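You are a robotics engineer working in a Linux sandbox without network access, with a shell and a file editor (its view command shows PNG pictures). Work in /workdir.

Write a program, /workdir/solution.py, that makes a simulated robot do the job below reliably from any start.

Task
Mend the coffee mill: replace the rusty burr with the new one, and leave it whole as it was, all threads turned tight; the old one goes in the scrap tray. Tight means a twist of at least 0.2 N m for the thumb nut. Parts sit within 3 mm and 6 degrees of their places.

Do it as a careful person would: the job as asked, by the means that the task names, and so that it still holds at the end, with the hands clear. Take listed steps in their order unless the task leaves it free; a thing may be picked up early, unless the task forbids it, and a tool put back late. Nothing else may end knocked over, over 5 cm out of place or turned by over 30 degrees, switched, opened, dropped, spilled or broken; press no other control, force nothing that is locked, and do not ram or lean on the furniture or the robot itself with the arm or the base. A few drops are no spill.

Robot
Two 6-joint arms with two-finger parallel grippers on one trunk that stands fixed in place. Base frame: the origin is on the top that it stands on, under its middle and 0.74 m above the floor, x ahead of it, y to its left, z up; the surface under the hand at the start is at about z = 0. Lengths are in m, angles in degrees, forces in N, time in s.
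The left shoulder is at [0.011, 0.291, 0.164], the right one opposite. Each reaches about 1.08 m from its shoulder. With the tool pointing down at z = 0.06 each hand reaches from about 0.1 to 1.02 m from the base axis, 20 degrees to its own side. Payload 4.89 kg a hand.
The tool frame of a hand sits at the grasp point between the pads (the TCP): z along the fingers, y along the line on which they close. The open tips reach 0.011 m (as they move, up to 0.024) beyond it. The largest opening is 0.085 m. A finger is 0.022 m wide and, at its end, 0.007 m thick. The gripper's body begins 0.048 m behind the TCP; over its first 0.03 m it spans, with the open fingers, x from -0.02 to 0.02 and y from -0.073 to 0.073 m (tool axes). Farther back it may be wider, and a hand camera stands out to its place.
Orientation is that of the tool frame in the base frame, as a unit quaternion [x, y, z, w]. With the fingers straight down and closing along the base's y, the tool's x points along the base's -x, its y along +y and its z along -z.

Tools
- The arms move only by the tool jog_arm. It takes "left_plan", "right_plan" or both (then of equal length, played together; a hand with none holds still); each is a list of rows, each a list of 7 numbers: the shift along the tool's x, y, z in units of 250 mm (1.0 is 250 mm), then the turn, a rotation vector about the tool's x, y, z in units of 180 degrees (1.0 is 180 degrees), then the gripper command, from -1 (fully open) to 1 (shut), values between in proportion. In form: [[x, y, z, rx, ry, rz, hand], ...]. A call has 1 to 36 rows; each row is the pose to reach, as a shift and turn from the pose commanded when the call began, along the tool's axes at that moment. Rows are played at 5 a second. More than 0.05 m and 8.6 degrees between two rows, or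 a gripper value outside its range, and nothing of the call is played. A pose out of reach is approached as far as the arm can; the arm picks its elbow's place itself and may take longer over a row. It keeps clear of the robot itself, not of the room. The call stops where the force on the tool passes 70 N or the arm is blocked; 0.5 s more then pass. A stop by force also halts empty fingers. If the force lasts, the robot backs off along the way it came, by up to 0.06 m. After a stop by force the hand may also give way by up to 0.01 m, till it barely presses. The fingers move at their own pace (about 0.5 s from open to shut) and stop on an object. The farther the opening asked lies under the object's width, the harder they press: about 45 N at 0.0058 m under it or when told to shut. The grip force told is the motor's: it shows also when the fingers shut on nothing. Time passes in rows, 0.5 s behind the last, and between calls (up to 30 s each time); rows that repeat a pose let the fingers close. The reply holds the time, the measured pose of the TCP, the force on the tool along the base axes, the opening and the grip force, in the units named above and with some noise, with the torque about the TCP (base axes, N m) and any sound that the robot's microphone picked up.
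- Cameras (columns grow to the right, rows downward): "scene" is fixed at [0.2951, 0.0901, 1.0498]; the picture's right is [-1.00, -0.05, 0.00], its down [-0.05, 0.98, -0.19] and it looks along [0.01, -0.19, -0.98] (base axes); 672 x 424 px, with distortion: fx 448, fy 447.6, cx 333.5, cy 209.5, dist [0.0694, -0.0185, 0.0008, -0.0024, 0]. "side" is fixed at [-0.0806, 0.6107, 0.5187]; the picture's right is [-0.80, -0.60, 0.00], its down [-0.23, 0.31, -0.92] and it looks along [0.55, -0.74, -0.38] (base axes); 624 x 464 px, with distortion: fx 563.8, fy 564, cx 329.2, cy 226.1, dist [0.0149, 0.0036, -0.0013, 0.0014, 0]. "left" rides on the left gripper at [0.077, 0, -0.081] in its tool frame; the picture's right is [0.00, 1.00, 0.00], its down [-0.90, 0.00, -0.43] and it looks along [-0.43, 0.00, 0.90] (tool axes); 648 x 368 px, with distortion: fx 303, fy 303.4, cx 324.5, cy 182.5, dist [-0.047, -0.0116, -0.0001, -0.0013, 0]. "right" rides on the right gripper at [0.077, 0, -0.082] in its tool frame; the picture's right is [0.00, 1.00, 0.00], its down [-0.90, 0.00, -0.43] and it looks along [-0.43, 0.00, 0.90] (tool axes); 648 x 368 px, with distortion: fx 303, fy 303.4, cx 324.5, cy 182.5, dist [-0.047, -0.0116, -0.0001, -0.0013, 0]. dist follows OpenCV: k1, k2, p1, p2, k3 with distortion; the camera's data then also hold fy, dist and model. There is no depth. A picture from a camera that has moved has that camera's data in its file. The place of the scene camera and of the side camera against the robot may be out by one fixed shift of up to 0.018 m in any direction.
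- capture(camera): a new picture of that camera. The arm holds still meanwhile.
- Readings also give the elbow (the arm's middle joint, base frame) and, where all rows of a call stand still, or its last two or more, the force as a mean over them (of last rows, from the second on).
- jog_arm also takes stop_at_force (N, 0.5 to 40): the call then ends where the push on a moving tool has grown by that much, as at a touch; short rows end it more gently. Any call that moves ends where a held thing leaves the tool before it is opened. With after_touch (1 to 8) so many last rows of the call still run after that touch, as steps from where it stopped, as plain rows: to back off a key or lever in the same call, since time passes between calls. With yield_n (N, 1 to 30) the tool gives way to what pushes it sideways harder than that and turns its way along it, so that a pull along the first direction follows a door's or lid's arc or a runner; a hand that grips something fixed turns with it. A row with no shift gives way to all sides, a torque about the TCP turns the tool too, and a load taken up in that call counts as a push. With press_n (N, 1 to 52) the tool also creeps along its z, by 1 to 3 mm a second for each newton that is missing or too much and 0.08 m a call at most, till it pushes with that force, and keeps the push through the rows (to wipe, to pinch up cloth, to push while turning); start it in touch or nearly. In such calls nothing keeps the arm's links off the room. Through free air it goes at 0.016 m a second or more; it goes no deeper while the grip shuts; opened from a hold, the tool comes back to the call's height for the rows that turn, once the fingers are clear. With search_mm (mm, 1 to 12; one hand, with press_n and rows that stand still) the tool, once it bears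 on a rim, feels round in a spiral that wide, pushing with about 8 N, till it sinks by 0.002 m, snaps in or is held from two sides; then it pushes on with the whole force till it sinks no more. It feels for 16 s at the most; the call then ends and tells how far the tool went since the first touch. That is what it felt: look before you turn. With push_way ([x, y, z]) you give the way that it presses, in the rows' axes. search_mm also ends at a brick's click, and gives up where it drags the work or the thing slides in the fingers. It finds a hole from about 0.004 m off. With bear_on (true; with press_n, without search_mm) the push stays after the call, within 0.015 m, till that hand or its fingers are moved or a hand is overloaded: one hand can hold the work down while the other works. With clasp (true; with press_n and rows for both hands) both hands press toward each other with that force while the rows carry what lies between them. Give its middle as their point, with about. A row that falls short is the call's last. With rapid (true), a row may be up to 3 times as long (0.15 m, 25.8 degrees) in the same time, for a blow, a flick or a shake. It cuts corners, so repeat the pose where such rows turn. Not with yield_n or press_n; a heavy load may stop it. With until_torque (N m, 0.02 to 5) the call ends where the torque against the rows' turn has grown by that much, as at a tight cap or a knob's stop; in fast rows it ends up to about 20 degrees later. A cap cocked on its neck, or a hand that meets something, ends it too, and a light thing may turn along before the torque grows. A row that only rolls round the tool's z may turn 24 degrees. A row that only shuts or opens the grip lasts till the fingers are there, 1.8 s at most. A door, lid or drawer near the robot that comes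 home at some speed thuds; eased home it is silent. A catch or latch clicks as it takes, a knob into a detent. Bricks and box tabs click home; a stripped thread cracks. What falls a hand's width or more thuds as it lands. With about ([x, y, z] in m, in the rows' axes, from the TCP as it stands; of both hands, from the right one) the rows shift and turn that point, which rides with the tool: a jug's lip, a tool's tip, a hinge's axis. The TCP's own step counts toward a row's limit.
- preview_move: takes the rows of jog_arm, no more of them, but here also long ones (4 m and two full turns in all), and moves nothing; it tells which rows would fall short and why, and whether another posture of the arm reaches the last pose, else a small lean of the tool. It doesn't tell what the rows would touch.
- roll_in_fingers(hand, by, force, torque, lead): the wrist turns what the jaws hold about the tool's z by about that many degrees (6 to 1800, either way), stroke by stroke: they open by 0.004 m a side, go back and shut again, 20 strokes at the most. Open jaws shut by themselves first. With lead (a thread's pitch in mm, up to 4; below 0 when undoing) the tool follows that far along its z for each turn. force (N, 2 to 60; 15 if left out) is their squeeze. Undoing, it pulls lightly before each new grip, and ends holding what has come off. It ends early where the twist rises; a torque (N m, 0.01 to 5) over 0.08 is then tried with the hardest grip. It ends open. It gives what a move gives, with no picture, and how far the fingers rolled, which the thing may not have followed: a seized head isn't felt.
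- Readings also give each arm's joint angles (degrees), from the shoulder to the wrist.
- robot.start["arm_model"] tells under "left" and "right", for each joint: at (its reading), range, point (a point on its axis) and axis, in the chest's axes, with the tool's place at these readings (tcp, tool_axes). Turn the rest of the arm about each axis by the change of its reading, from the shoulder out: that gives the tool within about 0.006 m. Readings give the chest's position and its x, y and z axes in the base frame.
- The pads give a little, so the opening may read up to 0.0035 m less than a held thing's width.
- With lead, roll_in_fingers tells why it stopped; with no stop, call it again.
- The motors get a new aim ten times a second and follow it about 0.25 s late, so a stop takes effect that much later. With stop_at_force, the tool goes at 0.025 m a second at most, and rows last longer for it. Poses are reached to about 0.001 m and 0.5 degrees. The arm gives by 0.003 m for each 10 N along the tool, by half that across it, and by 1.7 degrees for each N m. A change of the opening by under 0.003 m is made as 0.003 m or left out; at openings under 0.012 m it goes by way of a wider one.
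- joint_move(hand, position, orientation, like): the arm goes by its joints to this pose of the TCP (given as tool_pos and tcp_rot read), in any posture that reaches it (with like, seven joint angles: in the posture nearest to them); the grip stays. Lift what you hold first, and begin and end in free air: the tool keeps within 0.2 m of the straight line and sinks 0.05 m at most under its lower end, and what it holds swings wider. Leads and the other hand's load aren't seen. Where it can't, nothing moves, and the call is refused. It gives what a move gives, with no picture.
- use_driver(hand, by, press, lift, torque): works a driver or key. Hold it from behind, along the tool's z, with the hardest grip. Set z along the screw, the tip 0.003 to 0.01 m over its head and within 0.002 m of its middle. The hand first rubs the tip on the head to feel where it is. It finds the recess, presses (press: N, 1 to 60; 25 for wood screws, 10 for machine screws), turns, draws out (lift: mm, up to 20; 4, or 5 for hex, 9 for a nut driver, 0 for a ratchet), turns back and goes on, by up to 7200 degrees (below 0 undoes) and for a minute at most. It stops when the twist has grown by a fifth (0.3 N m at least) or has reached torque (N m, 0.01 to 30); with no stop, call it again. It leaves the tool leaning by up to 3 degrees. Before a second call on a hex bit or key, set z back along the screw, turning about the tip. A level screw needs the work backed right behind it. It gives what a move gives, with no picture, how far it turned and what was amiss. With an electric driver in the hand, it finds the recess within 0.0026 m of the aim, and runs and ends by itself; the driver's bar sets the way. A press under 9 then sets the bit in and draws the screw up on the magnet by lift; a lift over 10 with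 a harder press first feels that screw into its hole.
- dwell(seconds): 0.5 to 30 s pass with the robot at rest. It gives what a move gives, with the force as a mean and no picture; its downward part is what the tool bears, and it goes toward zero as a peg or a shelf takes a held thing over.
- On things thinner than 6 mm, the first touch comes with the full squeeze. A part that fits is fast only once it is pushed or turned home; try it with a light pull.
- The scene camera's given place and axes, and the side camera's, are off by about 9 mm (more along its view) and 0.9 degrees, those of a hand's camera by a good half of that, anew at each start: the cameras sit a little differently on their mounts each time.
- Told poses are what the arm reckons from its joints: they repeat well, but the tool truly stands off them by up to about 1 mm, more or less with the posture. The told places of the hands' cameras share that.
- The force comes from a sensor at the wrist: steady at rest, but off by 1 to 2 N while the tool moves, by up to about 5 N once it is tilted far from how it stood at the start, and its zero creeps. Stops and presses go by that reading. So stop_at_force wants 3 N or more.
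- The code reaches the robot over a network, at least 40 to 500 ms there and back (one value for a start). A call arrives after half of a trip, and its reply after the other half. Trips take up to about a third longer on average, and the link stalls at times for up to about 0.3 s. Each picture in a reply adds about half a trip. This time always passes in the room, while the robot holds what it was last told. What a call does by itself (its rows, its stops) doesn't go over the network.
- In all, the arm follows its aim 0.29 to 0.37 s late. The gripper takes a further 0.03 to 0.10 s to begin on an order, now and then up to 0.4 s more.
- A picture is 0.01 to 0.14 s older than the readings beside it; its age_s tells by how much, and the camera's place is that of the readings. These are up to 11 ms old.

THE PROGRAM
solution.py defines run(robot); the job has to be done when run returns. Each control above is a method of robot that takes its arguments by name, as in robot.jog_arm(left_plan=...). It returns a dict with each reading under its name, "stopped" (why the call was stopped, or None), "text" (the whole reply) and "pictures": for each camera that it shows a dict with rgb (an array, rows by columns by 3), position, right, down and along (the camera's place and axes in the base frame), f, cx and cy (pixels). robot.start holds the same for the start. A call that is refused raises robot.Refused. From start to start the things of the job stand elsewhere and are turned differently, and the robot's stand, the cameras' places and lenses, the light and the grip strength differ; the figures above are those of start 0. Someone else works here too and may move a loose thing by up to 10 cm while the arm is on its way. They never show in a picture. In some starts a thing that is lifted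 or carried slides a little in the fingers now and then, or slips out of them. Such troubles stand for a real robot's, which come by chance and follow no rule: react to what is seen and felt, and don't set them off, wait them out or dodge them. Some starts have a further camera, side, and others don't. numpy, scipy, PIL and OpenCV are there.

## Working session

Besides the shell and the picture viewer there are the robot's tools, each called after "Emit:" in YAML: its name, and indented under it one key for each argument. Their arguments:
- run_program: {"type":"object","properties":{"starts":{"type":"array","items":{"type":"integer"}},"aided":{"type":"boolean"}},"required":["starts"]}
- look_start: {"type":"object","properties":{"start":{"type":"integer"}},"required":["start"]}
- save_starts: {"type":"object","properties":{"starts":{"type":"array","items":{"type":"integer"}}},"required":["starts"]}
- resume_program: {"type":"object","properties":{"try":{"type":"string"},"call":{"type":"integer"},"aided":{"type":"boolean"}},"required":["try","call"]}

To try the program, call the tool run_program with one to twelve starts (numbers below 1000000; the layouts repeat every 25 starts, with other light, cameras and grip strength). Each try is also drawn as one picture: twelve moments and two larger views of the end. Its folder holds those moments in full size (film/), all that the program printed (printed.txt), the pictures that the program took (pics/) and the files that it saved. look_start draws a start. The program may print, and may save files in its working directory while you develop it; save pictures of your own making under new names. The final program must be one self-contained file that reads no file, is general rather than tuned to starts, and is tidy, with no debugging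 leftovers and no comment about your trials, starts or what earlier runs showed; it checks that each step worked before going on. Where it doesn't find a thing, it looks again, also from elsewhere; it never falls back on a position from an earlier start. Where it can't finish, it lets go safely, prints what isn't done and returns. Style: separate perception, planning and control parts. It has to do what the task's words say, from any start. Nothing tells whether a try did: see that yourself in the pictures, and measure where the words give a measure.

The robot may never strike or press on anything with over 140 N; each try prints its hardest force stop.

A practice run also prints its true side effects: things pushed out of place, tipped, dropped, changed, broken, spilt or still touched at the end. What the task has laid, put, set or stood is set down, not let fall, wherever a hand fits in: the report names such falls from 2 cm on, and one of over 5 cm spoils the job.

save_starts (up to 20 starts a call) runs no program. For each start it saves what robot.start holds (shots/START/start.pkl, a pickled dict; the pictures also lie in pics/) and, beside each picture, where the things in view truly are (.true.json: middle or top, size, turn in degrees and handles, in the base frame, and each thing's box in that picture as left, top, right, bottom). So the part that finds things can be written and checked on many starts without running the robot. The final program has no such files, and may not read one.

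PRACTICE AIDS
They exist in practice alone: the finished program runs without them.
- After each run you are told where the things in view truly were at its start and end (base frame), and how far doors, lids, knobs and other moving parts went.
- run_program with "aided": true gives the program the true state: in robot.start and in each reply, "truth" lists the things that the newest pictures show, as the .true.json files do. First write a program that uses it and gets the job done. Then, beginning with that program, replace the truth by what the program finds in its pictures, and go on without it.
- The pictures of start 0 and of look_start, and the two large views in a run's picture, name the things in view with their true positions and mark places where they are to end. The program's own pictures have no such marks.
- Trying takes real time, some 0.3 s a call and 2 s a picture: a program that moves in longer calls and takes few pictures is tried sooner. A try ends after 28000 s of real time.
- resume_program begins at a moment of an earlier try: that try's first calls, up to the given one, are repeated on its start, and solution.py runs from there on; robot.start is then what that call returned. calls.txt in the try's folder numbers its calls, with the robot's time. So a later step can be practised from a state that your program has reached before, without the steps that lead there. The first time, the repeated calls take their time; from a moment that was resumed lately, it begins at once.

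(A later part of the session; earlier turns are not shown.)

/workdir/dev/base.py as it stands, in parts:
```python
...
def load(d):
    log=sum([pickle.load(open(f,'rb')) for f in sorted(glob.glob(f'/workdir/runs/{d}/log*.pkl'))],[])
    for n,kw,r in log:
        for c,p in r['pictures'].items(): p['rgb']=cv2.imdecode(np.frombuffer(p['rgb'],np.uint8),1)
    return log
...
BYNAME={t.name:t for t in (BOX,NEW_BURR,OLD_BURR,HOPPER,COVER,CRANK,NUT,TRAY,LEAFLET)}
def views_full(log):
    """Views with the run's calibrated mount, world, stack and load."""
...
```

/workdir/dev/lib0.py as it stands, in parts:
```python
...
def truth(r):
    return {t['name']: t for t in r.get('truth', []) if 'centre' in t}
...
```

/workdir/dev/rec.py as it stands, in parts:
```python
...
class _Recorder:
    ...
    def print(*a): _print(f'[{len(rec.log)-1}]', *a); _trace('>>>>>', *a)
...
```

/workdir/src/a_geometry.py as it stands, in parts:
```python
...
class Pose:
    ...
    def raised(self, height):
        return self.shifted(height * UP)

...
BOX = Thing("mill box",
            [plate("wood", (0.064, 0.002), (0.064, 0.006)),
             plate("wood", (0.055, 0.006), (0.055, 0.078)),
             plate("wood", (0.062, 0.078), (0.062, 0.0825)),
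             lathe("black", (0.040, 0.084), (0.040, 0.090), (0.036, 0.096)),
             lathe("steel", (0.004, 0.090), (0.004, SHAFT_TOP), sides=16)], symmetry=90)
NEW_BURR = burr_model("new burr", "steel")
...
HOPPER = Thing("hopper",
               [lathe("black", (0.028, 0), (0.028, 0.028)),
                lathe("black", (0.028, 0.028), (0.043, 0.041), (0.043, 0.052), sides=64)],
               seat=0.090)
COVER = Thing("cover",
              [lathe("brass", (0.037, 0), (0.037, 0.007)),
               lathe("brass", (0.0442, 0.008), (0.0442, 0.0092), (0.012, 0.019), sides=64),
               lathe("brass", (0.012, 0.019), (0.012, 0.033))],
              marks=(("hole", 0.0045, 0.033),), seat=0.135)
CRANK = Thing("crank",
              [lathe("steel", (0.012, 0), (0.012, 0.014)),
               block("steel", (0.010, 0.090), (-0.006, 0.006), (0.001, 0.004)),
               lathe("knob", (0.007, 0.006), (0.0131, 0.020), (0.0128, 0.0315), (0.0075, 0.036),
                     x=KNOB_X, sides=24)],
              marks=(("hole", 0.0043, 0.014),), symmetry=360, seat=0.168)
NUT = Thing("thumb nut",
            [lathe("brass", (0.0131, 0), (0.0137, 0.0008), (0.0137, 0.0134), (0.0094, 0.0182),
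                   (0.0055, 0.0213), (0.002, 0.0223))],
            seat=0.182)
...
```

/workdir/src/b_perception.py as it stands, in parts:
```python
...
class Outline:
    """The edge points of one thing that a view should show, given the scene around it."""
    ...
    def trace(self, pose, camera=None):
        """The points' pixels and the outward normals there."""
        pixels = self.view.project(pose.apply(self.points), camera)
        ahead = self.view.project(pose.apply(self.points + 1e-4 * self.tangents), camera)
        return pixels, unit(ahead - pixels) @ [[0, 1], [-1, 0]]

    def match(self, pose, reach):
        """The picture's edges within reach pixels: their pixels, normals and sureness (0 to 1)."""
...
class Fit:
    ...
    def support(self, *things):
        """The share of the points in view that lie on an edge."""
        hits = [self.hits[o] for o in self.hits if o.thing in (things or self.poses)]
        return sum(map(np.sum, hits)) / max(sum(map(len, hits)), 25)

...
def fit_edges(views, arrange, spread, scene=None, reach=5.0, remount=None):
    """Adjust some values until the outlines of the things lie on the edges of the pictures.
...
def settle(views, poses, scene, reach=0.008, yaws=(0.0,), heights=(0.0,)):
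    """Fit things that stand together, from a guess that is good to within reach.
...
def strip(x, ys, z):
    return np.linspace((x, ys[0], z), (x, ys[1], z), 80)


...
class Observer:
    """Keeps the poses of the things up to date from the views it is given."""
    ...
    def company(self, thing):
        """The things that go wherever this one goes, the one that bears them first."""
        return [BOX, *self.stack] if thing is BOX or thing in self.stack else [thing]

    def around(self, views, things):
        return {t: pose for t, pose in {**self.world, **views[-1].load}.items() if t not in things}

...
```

View /tmp/m.png

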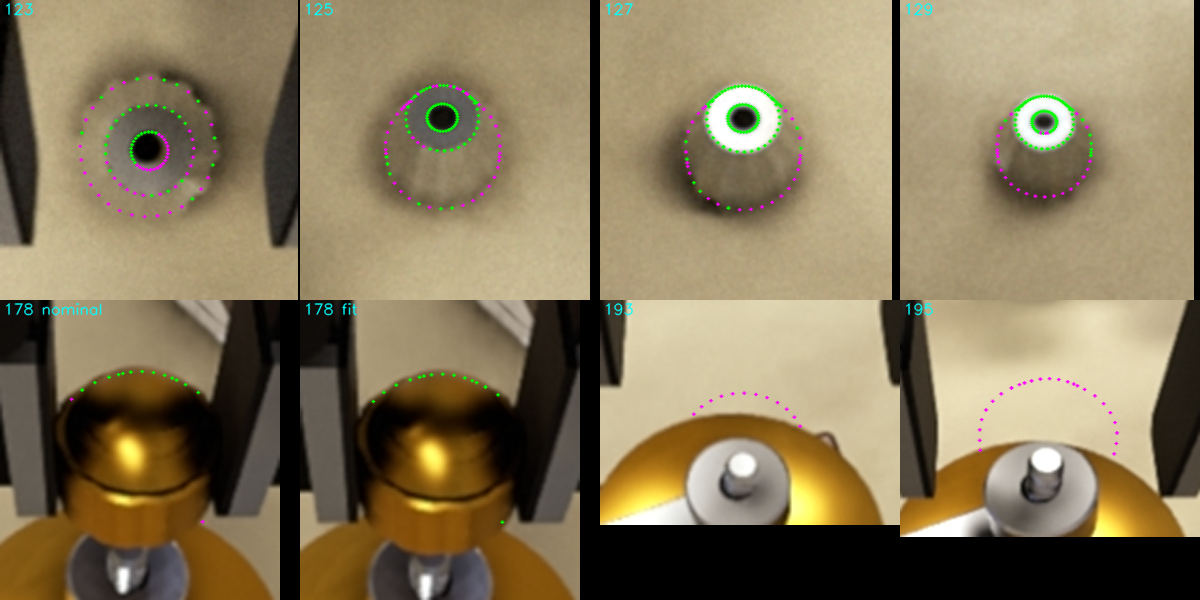

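```bash
cd /workdir; python3 - <<'E'
import pickle,numpy as np
s=pickle.load(open('/workdir/shots/20/start.pkl','rb'))
for k in ('left','right'): print(np.array(s['chest position'])+s['arm_model'][k]['point'][0])
E
echo "--- pulls after start_nut"; for r in runs/019_* runs/020_*; do grep -A1 "start_nut/roll" $r/trace.txt | grep -E "^[0-9]" | tail -2 | sed -E 's/.* l \[[-0-9.]+, [-0-9.]+, ([0-9.]+)\] F \[[-0-9.]+, [-0-9.]+, ([-0-9.]+)\].* q6 [-0-9.]+ ?(stopped in row [0-9]+)?.*/z\1 F\2 \3/' | tr '\n' ' '; echo; done | column -c 160
echo "--- load fits"; grep -h "^      load" runs/01[5-9]_*/trace.txt runs/020_*/trace.txt | python3 -c "
import sys,re,collections,numpy as np
D=collections.defaultdict(list)
for l in sys.stdin:
    m=re.match(r' +load (.*) u([0-9.]+) (NONE|slip (\[.*?\]) (\[.*?\]))',l); D[m[1]].append(float(m[2]))
    if m[4] and (np.linalg.norm(eval(m[4]))>2 or np.linalg.norm(eval(m[5]))>3): print(re.sub(r'\] \[[-0-9., ]*\] y[-0-9.]* t[0-9.]*',']',l.strip())[:130])
for k,v in D.items(): print(k,len(v),np.percentile(v,[0,10,50,90]))
"
```

```text
[0.0599 0.4201 0.1639]
[ 0.0599 -0.4199  0.1639]
--- pulls after start_nut
--- load fits
load hopper u0.90 slip [-2.2, -0.6, -0.9] [0.2, 0.1, -0.0] ERR [1.5, -0.0, 0.2] y-0.0 truetilt 1
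load new burr u0.82 slip [-1.8, -1.0, -0.4] [-0.2, 0.2, -0.3] ERR [-0.0, -0.8, -0.5] y-0.0 truetilt 0
load hopper u0.90 slip [-2.5, -1.2, 0.2] [0.3, -1.3, 0.8] ERR [0.8, -0.9, -0.6] y0.0 truetilt 1
load crank u0.84 slip [-0.6, -0.9, -0.5] [-0.1, -3.0, -0.3] ERR [1.3, -1.6, 0.8] y-0.5 truetilt 1
load crank u0.81 slip [1.0, 0.1, -0.6] [0.0, 4.1, 0.0] ERR [-1.4, 1.1, 5.3] y0.0 truetilt 7
load thumb nut u0.90 slip [2.7, 0.2, 0.8] [-0.0, -0.0, 0.0] ERR [-1.1, 0.0, 0.6] y0.0 truetilt 0
load crank u0.89 slip [2.2, 0.2, -0.9] [0.1, -2.9, 0.2] ERR [-1.0, 0.3, 5.5] y0.0 truetilt 7
load hopper u0.82 slip [2.2, 0.0, 0.1] [0.0, -0.2, -0.3] ERR [-1.4, 0.1, 1.1] y-0.0 truetilt 1
load hopper u1.00 slip [2.1, 0.9, 2.4] [-0.3, 1.6, -0.4] ERR [-2.8, 1.0, -0.6] y-0.0 truetilt 1
load crank u0.73 slip [0.8, -0.6, -0.4] [-0.1, 3.1, 0.5] ERR [0.9, 0.4, 5.3] y-0.6 truetilt 6
load crank u0.78 slip [1.4, -0.9, -0.3] [-0.1, 3.6, 0.1] ERR [-0.1, -0.7, 4.6] y-0.2 truetilt 6
load hopper u0.97 slip [-2.6, -0.3, -1.1] [0.0, -1.8, 0.3] ERR [2.0, 0.5, -0.7] y0.0 truetilt 1
load rusty burr u0.73 slip [-2.0, -0.4, -0.1] [-0.1, 0.0, -0.1] ERR [1.7, -1.0, -0.6] y0.0 truetilt 0
load hopper u1.00 slip [-2.2, 0.1, 0.0] [0.0, 0.4, -0.4] ERR [1.2, -0.6, -0.2] y0.0 truetilt 1
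load crank u0.85 slip [-1.2, -0.5, -0.6] [-0.1, -3.0, -0.1] ERR [1.3, -1.7, 0.5] y-0.2 truetilt 0
load hopper u1.00 slip [0.7, -1.2, 2.1] [0.4, 0.6, 0.6] ERR [-1.0, -1.0, 0.3] y0.0 truetilt 2
load crank u0.75 slip [0.9, -0.6, -1.1] [0.2, -4.1, 0.4] ERR [-0.3, 0.1, 6.4] y-0.2 truetilt 7
load hopper u0.80 slip [0.2, -0.3, 6.1] [-0.1, 3.1, 0.3] ERR [-2.7, -1.1, 0.2] y-0.0 truetilt 2
load thumb nut u0.64 slip [-0.8, 0.0, 3.5] [-0.0, -0.0, 0.0] ERR [-0.7, 2.5, -2.4] y-0.0 truetilt 1
load crank u0.58 slip [2.3, 0.1, -1.3] [0.1, -1.8, -0.3] ERR [-0.2, 0.5, 6.0] y0.1 truetilt 7
load thumb nut u0.72 slip [1.3, -0.1, 3.8] [0.0, 0.0, 0.0] ERR [-1.3, 1.1, -0.2] y0.0 truetilt 1
load hopper u1.00 slip [2.1, -0.3, 1.2] [0.0, 1.9, 0.2] ERR [-2.1, -0.6, -0.4] y-0.0 truetilt 1
load hopper u0.89 slip [-0.3, -1.2, 1.7] [0.3, 0.6, 0.7] ERR [0.9, -1.1, 1.2] y0.0 truetilt 1
load cover u0.93 slip [2.0, -0.8, -0.5] [0.2, -0.9, 0.8] ERR [6.7, 5.5, 30.8] y0.0 truetilt 145
load cover u0.98 slip [2.5, -0.6, -0.7] [0.2, -1.4, 0.6] ERR [4.3, 8.3, 30.9] y0.0 truetilt 145
load cover u0.99 slip [2.1, -0.4, -0.6] [0.1, -0.6, 0.4] ERR [5.6, 7.2, 30.8] y-0.0 truetilt 145
load crank u0.81 slip [0.4, -0.2, -0.6] [-0.0, 4.4, 0.2] ERR [-0.5, 0.7, 5.8] y-0.2 truetilt 6
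load hopper u1.00 slip [-2.3, 0.1, -0.1] [0.0, 0.1, -0.4] ERR [0.8, -0.1, -0.6] y0.0 truetilt 0
load new burr u0.74 slip [-3.3, -0.3, 0.1] [0.0, -0.0, -0.3] ERR [-12.5, -0.1, 21.2] y-0.0 truetilt 110
load crank u0.65 slip [0.4, 0.4, -0.7] [0.3, -3.2, 0.2] ERR [1.0, 1.4, 5.2] y-0.5 truetilt 6
load crank u0.84 slip [0.3, 0.4, -0.4] [-0.0, 4.6, -0.0] ERR [2.7, 1.9, 4.8] y0.0 truetilt 6
load cover u1.00 slip [-2.3, 0.6, 0.1] [-0.2, -0.6, 0.1] ERR [0.9, -0.1, -0.2] y-0.0 truetilt 0
load crank u0.80 slip [0.7, -0.1, -0.6] [0.0, 3.8, 0.3] ERR [-0.9, 0.8, 5.4] y-0.5 truetilt 7
load hopper u1.00 slip [-2.5, 0.4, 0.2] [-0.1, 0.1, -0.6] ERR [1.0, -0.1, -0.7] y0.0 truetilt 1
load rusty burr u0.73 slip [-2.1, -0.3, -0.2] [-0.1, 0.0, -0.2] ERR [-0.1, -1.0, -0.7] y-0.0 truetilt 0
load hopper u1.00 slip [-2.5, 0.4, -0.0] [-0.1, -0.3, -0.5] ERR [0.6, 0.1, -0.7] y0.0 truetilt 0
load crank u0.79 slip [1.7, 0.6, -0.4] [0.1, -3.5, 0.2] ERR [0.4, 1.3, 4.1] y-0.3 truetilt 6
load hopper u0.90 slip [-2.6, -1.2, 1.4] [0.3, 0.5, 1.0] ERR [0.1, -0.7, 0.8] y-0.0 truetilt 1
load crank u0.81 slip [-1.4, -1.1, -0.5] [0.0, -4.0, 0.2] ERR [1.1, -0.3, 4.7] y0.8 truetilt 6
load rusty burr u0.72 slip [-1.8, -1.0, -0.5] [-0.2, 0.0, -0.3] ERR [-0.1, -1.1, -0.7] y-0.0 truetilt 0
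load crank u0.81 slip [1.4, -0.8, -0.3] [-0.1, 4.5, 0.1] ERR [2.4, 0.3, 4.9] y-0.1 truetilt 6
load hopper u0.63 slip [-1.6, -0.9, -1.1] [0.1, -2.3, 0.4] ERR [1.4, -2.9, 1.7] y-0.0 truetilt 1
load hopper u1.00 slip [-2.2, -0.5, -0.7] [0.2, -0.0, -0.1] ERR [1.5, -0.5, 0.4] y0.0 truetilt 0
load crank u0.76 slip [0.8, -0.6, -0.4] [-0.0, 4.4, 0.0] ERR [-1.2, -1.2, 5.2] y0.0 truetilt 7
load hopper u1.00 slip [-0.1, 0.9, 2.3] [-0.3, 2.2, -0.7] ERR [-0.7, -0.3, 0.2] y-0.0 truetilt 1
load crank u0.67 slip [0.2, -0.5, -0.6] [0.2, -3.0, -0.2] ERR [-0.4, -0.3, 5.8] y0.1 truetilt 7
load crank u0.70 slip [-0.9, -0.9, -0.4] [0.1, -3.1, 0.2] ERR [0.5, 0.0, 4.8] y0.6 truetilt 6
load hopper u0.62 slip [-3.1, -0.5, 4.0] [0.1, 0.5, 0.2] ERR [-0.8, -0.1, -4.5] y-0.0 truetilt 1
load hopper u0.94 slip [1.8, -0.7, 0.6] [0.1, 2.0, 0.4] ERR [-0.7, 0.2, 1.3] y-0.0 truetilt 0
load crank u0.66 slip [0.3, -0.3, -0.8] [0.3, -4.9, 0.2] ERR [0.3, 1.2, 5.4] y-0.4 truetilt 7
load cover u1.00 slip [0.4, -0.2, 2.7] [-0.0, -0.7, 0.0] ERR [-1.0, -0.1, 0.9] y-0.0 truetilt 0
load hopper u0.77 slip [2.1, 0.4, -0.1] [-0.0, 0.1, -0.4] ERR [-0.2, -0.1, -0.4] y0.0 truetilt 1
load hopper u1.00 slip [2.1, 0.3, 0.0] [-0.0, 0.1, -0.4] ERR [-0.7, -0.2, 0.3] y-0.0 truetilt 1
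load crank u0.84 slip [0.5, 0.5, -0.6] [-0.1, -3.6, 0.0] ERR [-0.1, 1.0, 5.3] y-0.0 truetilt 7
load crank u0.79 slip [0.2, -0.5, -1.0] [0.1, -4.8, 0.2] ERR [-0.1, 0.4, 6.2] y-0.0 truetilt 7
load cover u0.70 slip [0.4, -0.3, 4.8] [-0.0, -0.3, -0.0] ERR [-1.1, -1.0, 2.3] y-0.0 truetilt 0
load hopper u0.97 slip [1.3, 0.6, 2.0] [-0.3, 1.7, -0.4] ERR [-2.1, -1.1, -0.1] y-0.0 truetilt 2
load crank u0.79 slip [1.8, -0.5, -0.7] [-0.0, -4.8, -0.1] ERR [-0.1, 1.5, 5.8] y-0.0 truetilt 7
load cover u1.00 slip [1.8, -0.4, 4.4] [0.1, -0.0, 0.0] ERR [-1.3, -0.0, 0.2] y0.0 truetilt 0
load hopper u1.00 slip [2.8, -0.6, 1.4] [0.2, 0.6, 0.0] ERR [-0.9, 0.4, 0.4] y0.0 truetilt 1
load hopper u0.89 slip [3.1, -0.0, 0.8] [0.1, 0.5, -0.3] ERR [-1.5, 0.1, -0.2] y-0.0 truetilt 0
load cover u1.00 slip [2.1, -0.4, -0.2] [0.1, -0.2, 0.0] ERR [-2.1, 0.3, 0.4] y-0.0 truetilt 0
load crank u0.79 slip [2.0, -0.2, -0.0] [-0.1, -1.9, -0.8] ERR [-1.8, -1.4, -0.7] y-0.2 truetilt 0
load rusty burr u0.70 slip [-1.9, -0.9, -0.3] [-0.2, 0.2, -0.3] ERR [-0.3, -1.0, -1.6] y-0.0 truetilt 0
load crank u0.81 slip [0.1, -0.2, -0.7] [0.0, 4.5, 0.4] ERR [0.1, 1.1, 5.6] y-0.3 truetilt 7
load hopper u1.00 slip [-2.5, -0.3, -0.3] [0.0, -0.5, 0.4] ERR [1.0, 0.8, -1.2] y0.0 truetilt 0
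load cover u0.66 slip [-1.5, -0.4, 3.4] [-0.1, 1.9, 0.0] ERR [6.7, 9.9, 5.1] y-0.0 truetilt 49
load hopper u0.77 slip [-6.9, 1.7, 4.1] [-0.8, -3.0, 0.2] ERR [1.2, 3.3, 0.3] y0.0 truetilt 8
load rusty burr u0.60 slip [-1.9, 0.7, -0.0] [0.2, 0.2, 0.3] ERR [1.0, -0.6, 1.6] y-0.0 truetilt 5
load crank u0.60 slip [0.1, 0.6, -0.7] [0.2, -3.4, 0.7] ERR [1.1, 1.8, 5.6] y-0.4 truetilt 6
load hopper u0.88 slip [-1.9, 0.5, 0.8] [-0.3, 0.8, 0.5] ERR [23.2, 12.6, 27.3] y-0.0 truetilt 95
load hopper u0.61 slip [-1.4, 1.6, -1.1] [-0.3, -0.0, -1.2] ERR [4.7, 4.6, 0.7] y0.0 truetilt 6
load hopper u0.85 slip [2.2, 0.1, 0.4] [0.0, 0.3, -0.3] ERR [-0.7, 0.1, 0.3] y0.0 truetilt 1
load crank u0.83 slip [0.3, 0.3, -0.4] [0.0, 4.1, 0.4] ERR [1.9, 2.1, 5.1] y0.6 truetilt 6
load cover u1.00 slip [-2.3, 0.4, -0.1] [-0.1, -0.7, 0.0] ERR [0.7, 1.0, 0.0] y0.0 truetilt 0
load rusty burr u0.74 slip [-2.1, 0.3, -0.5] [0.0, 0.1, 0.0] ERR [0.7, 0.0, -0.5] y-0.0 truetilt 0
load new burr u0.79 slip [-2.2, 0.4, -0.4] [0.0, 0.0, 0.0] ERR [1.0, 1.1, 0.1] y-0.0 truetilt 0
load hopper u1.00 slip [-6.6, -0.8, -1.5] [0.1, -2.5, 1.0] ERR [1.1, -0.2, 0.2] y0.0 truetilt 4
load crank u0.78 slip [1.0, -0.3, -0.4] [-0.0, 5.9, 0.3]
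load hopper u1.00 slip [2.5, 0.2, 1.3] [-0.2, 0.9, 0.1]
load cover u1.00 slip [2.4, -0.4, -0.3] [0.1, -0.4, 0.1]
load hopper u0.97 slip [-2.0, 1.7, 1.8] [-0.4, 0.1, -1.1]
load cover u1.00 slip [-2.6, 0.9, -0.0] [-0.1, -0.8, 0.1]
load crank u0.72 slip [1.5, -0.0, -0.9] [0.3, -3.0, 0.1]
load hopper u1.00 slip [2.1, 0.2, 0.8] [0.0, 1.1, -0.2]
load hopper u0.78 slip [2.0, 0.6, 0.3] [-0.1, 1.0, -0.4]
load hopper u0.68 slip [-2.2, -1.3, 2.1] [0.4, 1.2, 1.1]
load cover u0.94 slip [1.6, 1.2, -0.4] [-0.1, -0.6, -0.1]
load hopper u0.62 slip [-1.2, 0.7, 1.7] [-0.0, -3.4, -0.7]
load hopper u0.92 slip [1.5, 0.8, 1.1] [-0.2, 0.2, -0.2]
load crank u0.90 slip [2.0, 0.8, -0.4] [0.1, 0.4, 0.2]
load crank u0.65 slip [0.3, 0.1, -0.9] [-0.0, -4.2, 0.4]
load hopper u1.00 slip [0.1, 1.3, 2.4] [-0.4, 1.4, -0.8]
load hopper u0.97 slip [-0.5, -1.1, 2.0] [0.3, 1.2, 0.8]
load hopper u1.00 slip [-2.5, -0.4, -0.3] [0.0, -0.6, 0.4]
load new burr u0.74 slip [-2.5, -0.2, -0.4] [-0.1, 0.1, -0.2]
load crank u0.64 slip [-0.3, -1.0, -1.0] [0.2, -5.0, 1.0]
load hopper u0.94 slip [-4.1, -1.2, 0.4] [0.2, -0.6, 1.0]
load rusty burr u0.69 slip [-1.8, -1.0, -0.4] [-0.2, 0.1, -0.4]
load crank u0.75 slip [0.7, 0.3, -0.3] [-0.0, 4.4, -0.0]
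load cover u1.00 slip [2.1, 0.3, -0.3] [-0.1, -0.6, -0.0]
load crank u0.83 slip [-0.2, -0.2, -0.8] [-0.1, 4.1, 0.3]
load cover u1.00 slip [-2.0, -0.3, -0.1] [-0.1, -0.5, -0.0]
load hopper u1.00 slip [-3.4, 0.3, -0.4] [-0.0, -0.8, -0.5]
load hopper u1.00 slip [-2.5, -0.5, -0.0] [0.1, -0.5, 0.5]
load thumb nut u0.84 slip [-0.9, 0.1, 4.4] [-0.0, -0.0, 0.0]
load crank u0.80 slip [0.4, 0.1, -0.9] [0.0, 8.6, 0.7]
load hopper u0.95 slip [-1.9, 0.6, 0.3] [-0.1, -0.3, -0.5]
load new burr u0.84 slip [-2.2, 0.2, -0.3] [0.1, 0.1, 0.1]
load cover u0.97 slip [-2.0, 0.3, -0.1] [-0.2, -0.5, 0.0]
load crank u0.76 slip [1.7, -0.7, -0.1] [-0.1, 6.1, -0.5]
load crank u0.72 slip [-0.0, 0.2, -1.0] [0.2, -5.2, 0.3]
load hopper u0.94 slip [-0.6, -1.2, 2.6] [0.3, 2.0, 0.9]
load hopper u0.96 slip [-1.9, 1.3, 1.4] [-0.3, 0.3, -0.9]
load crank u0.67 slip [1.0, 0.1, -0.8] [0.2, -4.2, 0.5]
load hopper u0.79 slip [2.3, 0.3, 0.6] [-0.0, 0.9, -0.3]
load crank u0.86 slip [0.3, 0.5, -0.5] [0.3, -4.2, 0.2]
load cover u0.99 slip [0.7, 0.9, 5.5] [-0.2, -0.4, -0.0]
load crank u0.84 slip [0.3, 0.3, -1.1] [0.2, -3.3, 0.1]
load hopper u0.72 slip [-3.0, -0.3, -0.2] [0.1, 0.1, 0.2]
load hopper u1.00 slip [-0.4, 1.4, 1.8] [-0.4, 0.6, -0.8]
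load thumb nut u0.68 slip [-3.5, 0.1, 4.1] [0.0, -0.0, 0.0]
load crank u0.79 slip [-0.3, 0.7, -0.6] [-0.0, 3.1, 0.5]
load rusty burr u0.72 slip [-2.2, 0.6, -0.3] [0.1, 0.1, 0.3]
load new burr u0.82 slip [-2.0, 0.7, -0.7] [0.2, 0.1, 0.4]
load crank u0.76 slip [0.5, 0.2, -0.2] [0.0, 4.8, -0.2]
load crank u0.77 slip [-0.2, 0.1, -0.7] [0.3, -4.4, 0.5]
load hopper u1.00 slip [-0.0, -1.0, 2.8] [0.3, 2.5, 0.8]
load thumb nut u0.59 slip [-3.3, 0.0, 3.1] [0.0, -0.0, -0.0]
load crank u0.73 slip [0.9, 0.3, -1.0] [0.2, -4.4, 0.2]
load rusty burr u0.68 slip [-2.4, 0.3, -0.5] [0.1, -0.0, 0.3]
load hopper u1.00 slip [1.4, -1.7, 2.8] [0.5, 1.3, 0.8]
thumb nut 107 [0.21  0.356 0.56  0.92 ]
crank 109 [0.53 0.65 0.78 0.86]
cover 123 [0.48  0.922 0.99  1.   ]
hopper 108 [0.54  0.744 0.97  1.   ]
rusty burr 60 [0.26  0.629 0.72  0.76 ]
new burr 57 [0.73 0.74 0.79 0.84]bash: column: command not found
```

```bash
cd /workdir; cat > /tmp/t.py <<'E'
exec(open('/workdir/dev/base.py').read())
os.makedirs('/tmp/cv',exist_ok=True)
out=[];pulls=[];pulls2=[]
for d in sorted(glob.glob('runs/01[5-9]_*')+glob.glob('runs/02*')):
    d=d[5:]; L=load(d); V=views_full(L)
    for c,v in V.items():
        if NUT in v.load and 'start_nut' in v.chain and 'confirm' in v.chain and NUT in v.now:
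            e=v.tool.R.T@(v.now[NUT].p-v.load[NUT].p-(v.truth[BOX].p-v.world[BOX].p)*[1,1,0])*1e3; out.append(e)
    for i,(n,kw,r) in enumerate(L):
        ch='/'.join(r.get('chain',[]))
        if 'nut_is_free' in ch and 'stop_at_force' in kw:
            p=L[i-1][2]; (pulls if 'start_nut' in ch else pulls2).append((round((r['left_tool_pos'][2]-p['left_tool_pos'][2])*1e3,1),p['left_wrist_force'][2],r['left_wrist_force'][2],int(bool(r['stopped']))))
out=np.array(out); print(len(out),'x',np.sort(out[:,0]).round(1),'\nz',np.sort(out[:,2]).round(1)[[0,1,-6,-5,-4,-3,-2,-1]])
for P in (pulls,pulls2):
    P=np.array(P)
    for s in (0,1):
        Q=P[P[:,3]==s]
        if len(Q): print('stopped',s,len(Q),'rise',np.percentile(Q[:,0],[0,50,100]),'F0',np.percentile(Q[:,1],[0,50,100]),'F1',np.percentile(Q[:,2],[0,50,100]))
print([p for p in pulls if not p[3]])
E
python3 /tmp/t.py
```

```text
28 x [-2.1 -1.8 -1.4 -1.3 -1.  -1.  -0.7 -0.6 -0.6 -0.5 -0.5 -0.3 -0.2 -0.   0.2  0.2  0.3  0.6  0.7  0.8  1.   1.1  1.1  1.1  1.2  1.8  2.3  3. ] 
z [-0.6 -0.5  0.4  0.6  0.8  0.8  1.8  1.9]
stopped 0 7 rise [0.  0.2 3.1] F0 [2.3 2.9 4.8] F1 [-7.3 -6.7 -1.2]
stopped 1 44 rise [0.  0.  0.1] F0 [0.7 3.  5.4] F1 [-2.  -0.9  0.4]
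stopped 0 60 rise [4.4 5.1 5.7] F0 [-1.2 -0.3  0.8] F1 [-2.  -0.8 -0.1]
[(0.0, 3.3, -5.7, 0), (0.5, 2.4, -6.9, 0), (0.1, 4.0, -6.5, 0), (0.0, 4.8, -6.7, 0), (0.2, 2.9, -6.8, 0), (0.2, 2.3, -7.3, 0), (3.1, 2.9, -1.2, 0)]
```

```bash
cd /workdir; cat > /tmp/t.py <<'E'
exec(open('/workdir/dev/base.py').read())
import collections
S=collections.defaultdict(list); N=[]; OWN=collections.defaultdict(list); ABS=collections.defaultdict(list); PH=[]
rng=np.random.default_rng(0); ORDER=[NEW_BURR,HOPPER,COVER,CRANK,NUT]
for d in sorted(glob.glob('runs/017_*')+glob.glob('runs/019_*')+glob.glob('runs/02*')):
    T=open(d+'/trace.txt').read().split('\n'); d=d[5:]; L=load(d); V=views_full(L); last={}
    for l in T:
        if l[:1].isdigit(): c=int(l.split()[0])
        elif l.startswith('      find '): last[c]=l.split('find ')[1].split(' True')[0].split(' False')[0],' True' in l
    for c,v in V.items():
        if NUT in v.load: N.append(('park' in v.chain,len(Outline(v,NUT,{**v.world,**v.load}).points)))
        if c in last and last[c][1] and ('confirm' in v.chain or 'spot' in v.chain) and not (d=='020_start221' and c>185):
            th=BYNAME[last[c][0]]; o=Observer(); o.world.update(v.world); o.stack[:]=v.stack
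            rigid={t:v.world[t] for t in o.company(th) if t is not CRANK or th not in v.stack and th is CRANK}
            f=settle([v],rigid,o.around([v],rigid)); S[th.name,th in v.stack].append(f.support())
            if th in v.stack and th is not CRANK:
                h=[x for k,x in f.hits.items() if k.thing is th]; OWN[th.name].append((h[0].mean(),len(h[0])) if h else (1,0))
                if th is not NUT:
                    nx=ORDER[len(v.stack)] if th is not COVER else NUT
                    P={nx:v.world[BOX].raised(nx.seat),**rigid}; f=fit_edges([v],lambda x:P,[1e-6],o.around([v],P)); h=[x for k,x in f.hits.items() if k.thing is nx]
                    if h: ABS[nx.name].append((h[0].mean(),len(h[0])))
for k,v in S.items(): print(k,len(v),np.sort(v)[:7].round(2),np.median(v).round(2))
for k,v in OWN.items(): v=np.array(sorted(v)); print('own',k,len(v),v[:6].round(2).tolist(),'n min',v[:,1].min())
for k,v in ABS.items(): v=np.array(sorted(v)); print('absent',k,len(v),v[-4:].round(2).tolist())
for p in (True,False): print('park' if p else 'shaft',np.percentile([n for q,n in N if q==p],[0,10,50,90,100]))
E
python3 /tmp/t.py
```

```text
('thumb nut', True) 92 [0.7  0.72 0.73 0.74 0.75 0.76 0.76] 0.86
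('thumb nut', False) 108 [0.68 0.69 0.72 0.72 0.72 0.74 0.75] 0.92
('crank', True) 170 [0.77 0.77 0.78 0.79 0.79 0.79 0.79] 0.88
('crank', False) 110 [0.57 0.58 0.59 0.62 0.63 0.65 0.66] 0.76
('cover', True) 115 [0.74 0.78 0.79 0.79 0.8  0.8  0.81] 0.87
('cover', False) 115 [0.88 0.9  0.92 0.92 0.92 0.93 0.93] 0.99
('hopper', True) 109 [0.54 0.7  0.72 0.73 0.74 0.74 0.74] 0.88
('hopper', False) 110 [0.71 0.72 0.76 0.79 0.79 0.81 0.83] 1.0
('rusty burr', True) 76 [0.52 0.54 0.58 0.59 0.59 0.6  0.61] 0.78
('scrap tray', False) 72 [0.94 0.96 0.96 0.96 0.96 0.96 0.96] 1.0
('new burr', False) 76 [0.51 0.56 0.59 0.59 0.6  0.6  0.61] 0.71
('mill box', False) 140 [0.6  0.63 0.64 0.65 0.66 0.67 0.68] 0.85
('new burr', True) 35 [0.72 0.75 0.76 0.76 0.77 0.77 0.78] 0.8
own thumb nut 92 [[0.22, 8.0], [0.23, 20.0], [0.29, 7.0], [0.3, 10.0], [0.33, 6.0], [0.36, 22.0]] n min 5.0
own cover 115 [[0.76, 85.0], [0.79, 65.0], [0.8, 63.0], [0.81, 86.0], [0.81, 86.0], [0.81, 64.0]] n min 62.0
own hopper 109 [[0.2, 41.0], [0.38, 30.0], [0.39, 32.0], [0.4, 38.0], [0.42, 39.0], [0.42, 34.0]] n min 22.0
own rusty burr 76 [[0.23, 44.0], [0.25, 52.0], [0.26, 62.0], [0.28, 63.0], [0.29, 59.0], [0.31, 54.0]] n min 30.0
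own new burr 35 [[0.46, 75.0], [0.5, 73.0], [0.51, 64.0], [0.52, 78.0], [0.52, 64.0], [0.52, 64.0]] n min 64.0
absent thumb nut 112 [[1.0, 5.0], [1.0, 5.0], [1.0, 6.0], [1.0, 6.0]]
absent cover 109 [[0.07, 33.0], [0.08, 52.0], [0.08, 56.0], [0.13, 28.0]]
absent hopper 111 [[0.09, 35.0], [0.1, 35.0], [0.11, 36.0], [0.12, 35.0]]
park [20. 20. 24. 24. 24.]
shaft [ 9.   9.4 14.  14.  15. ]
```

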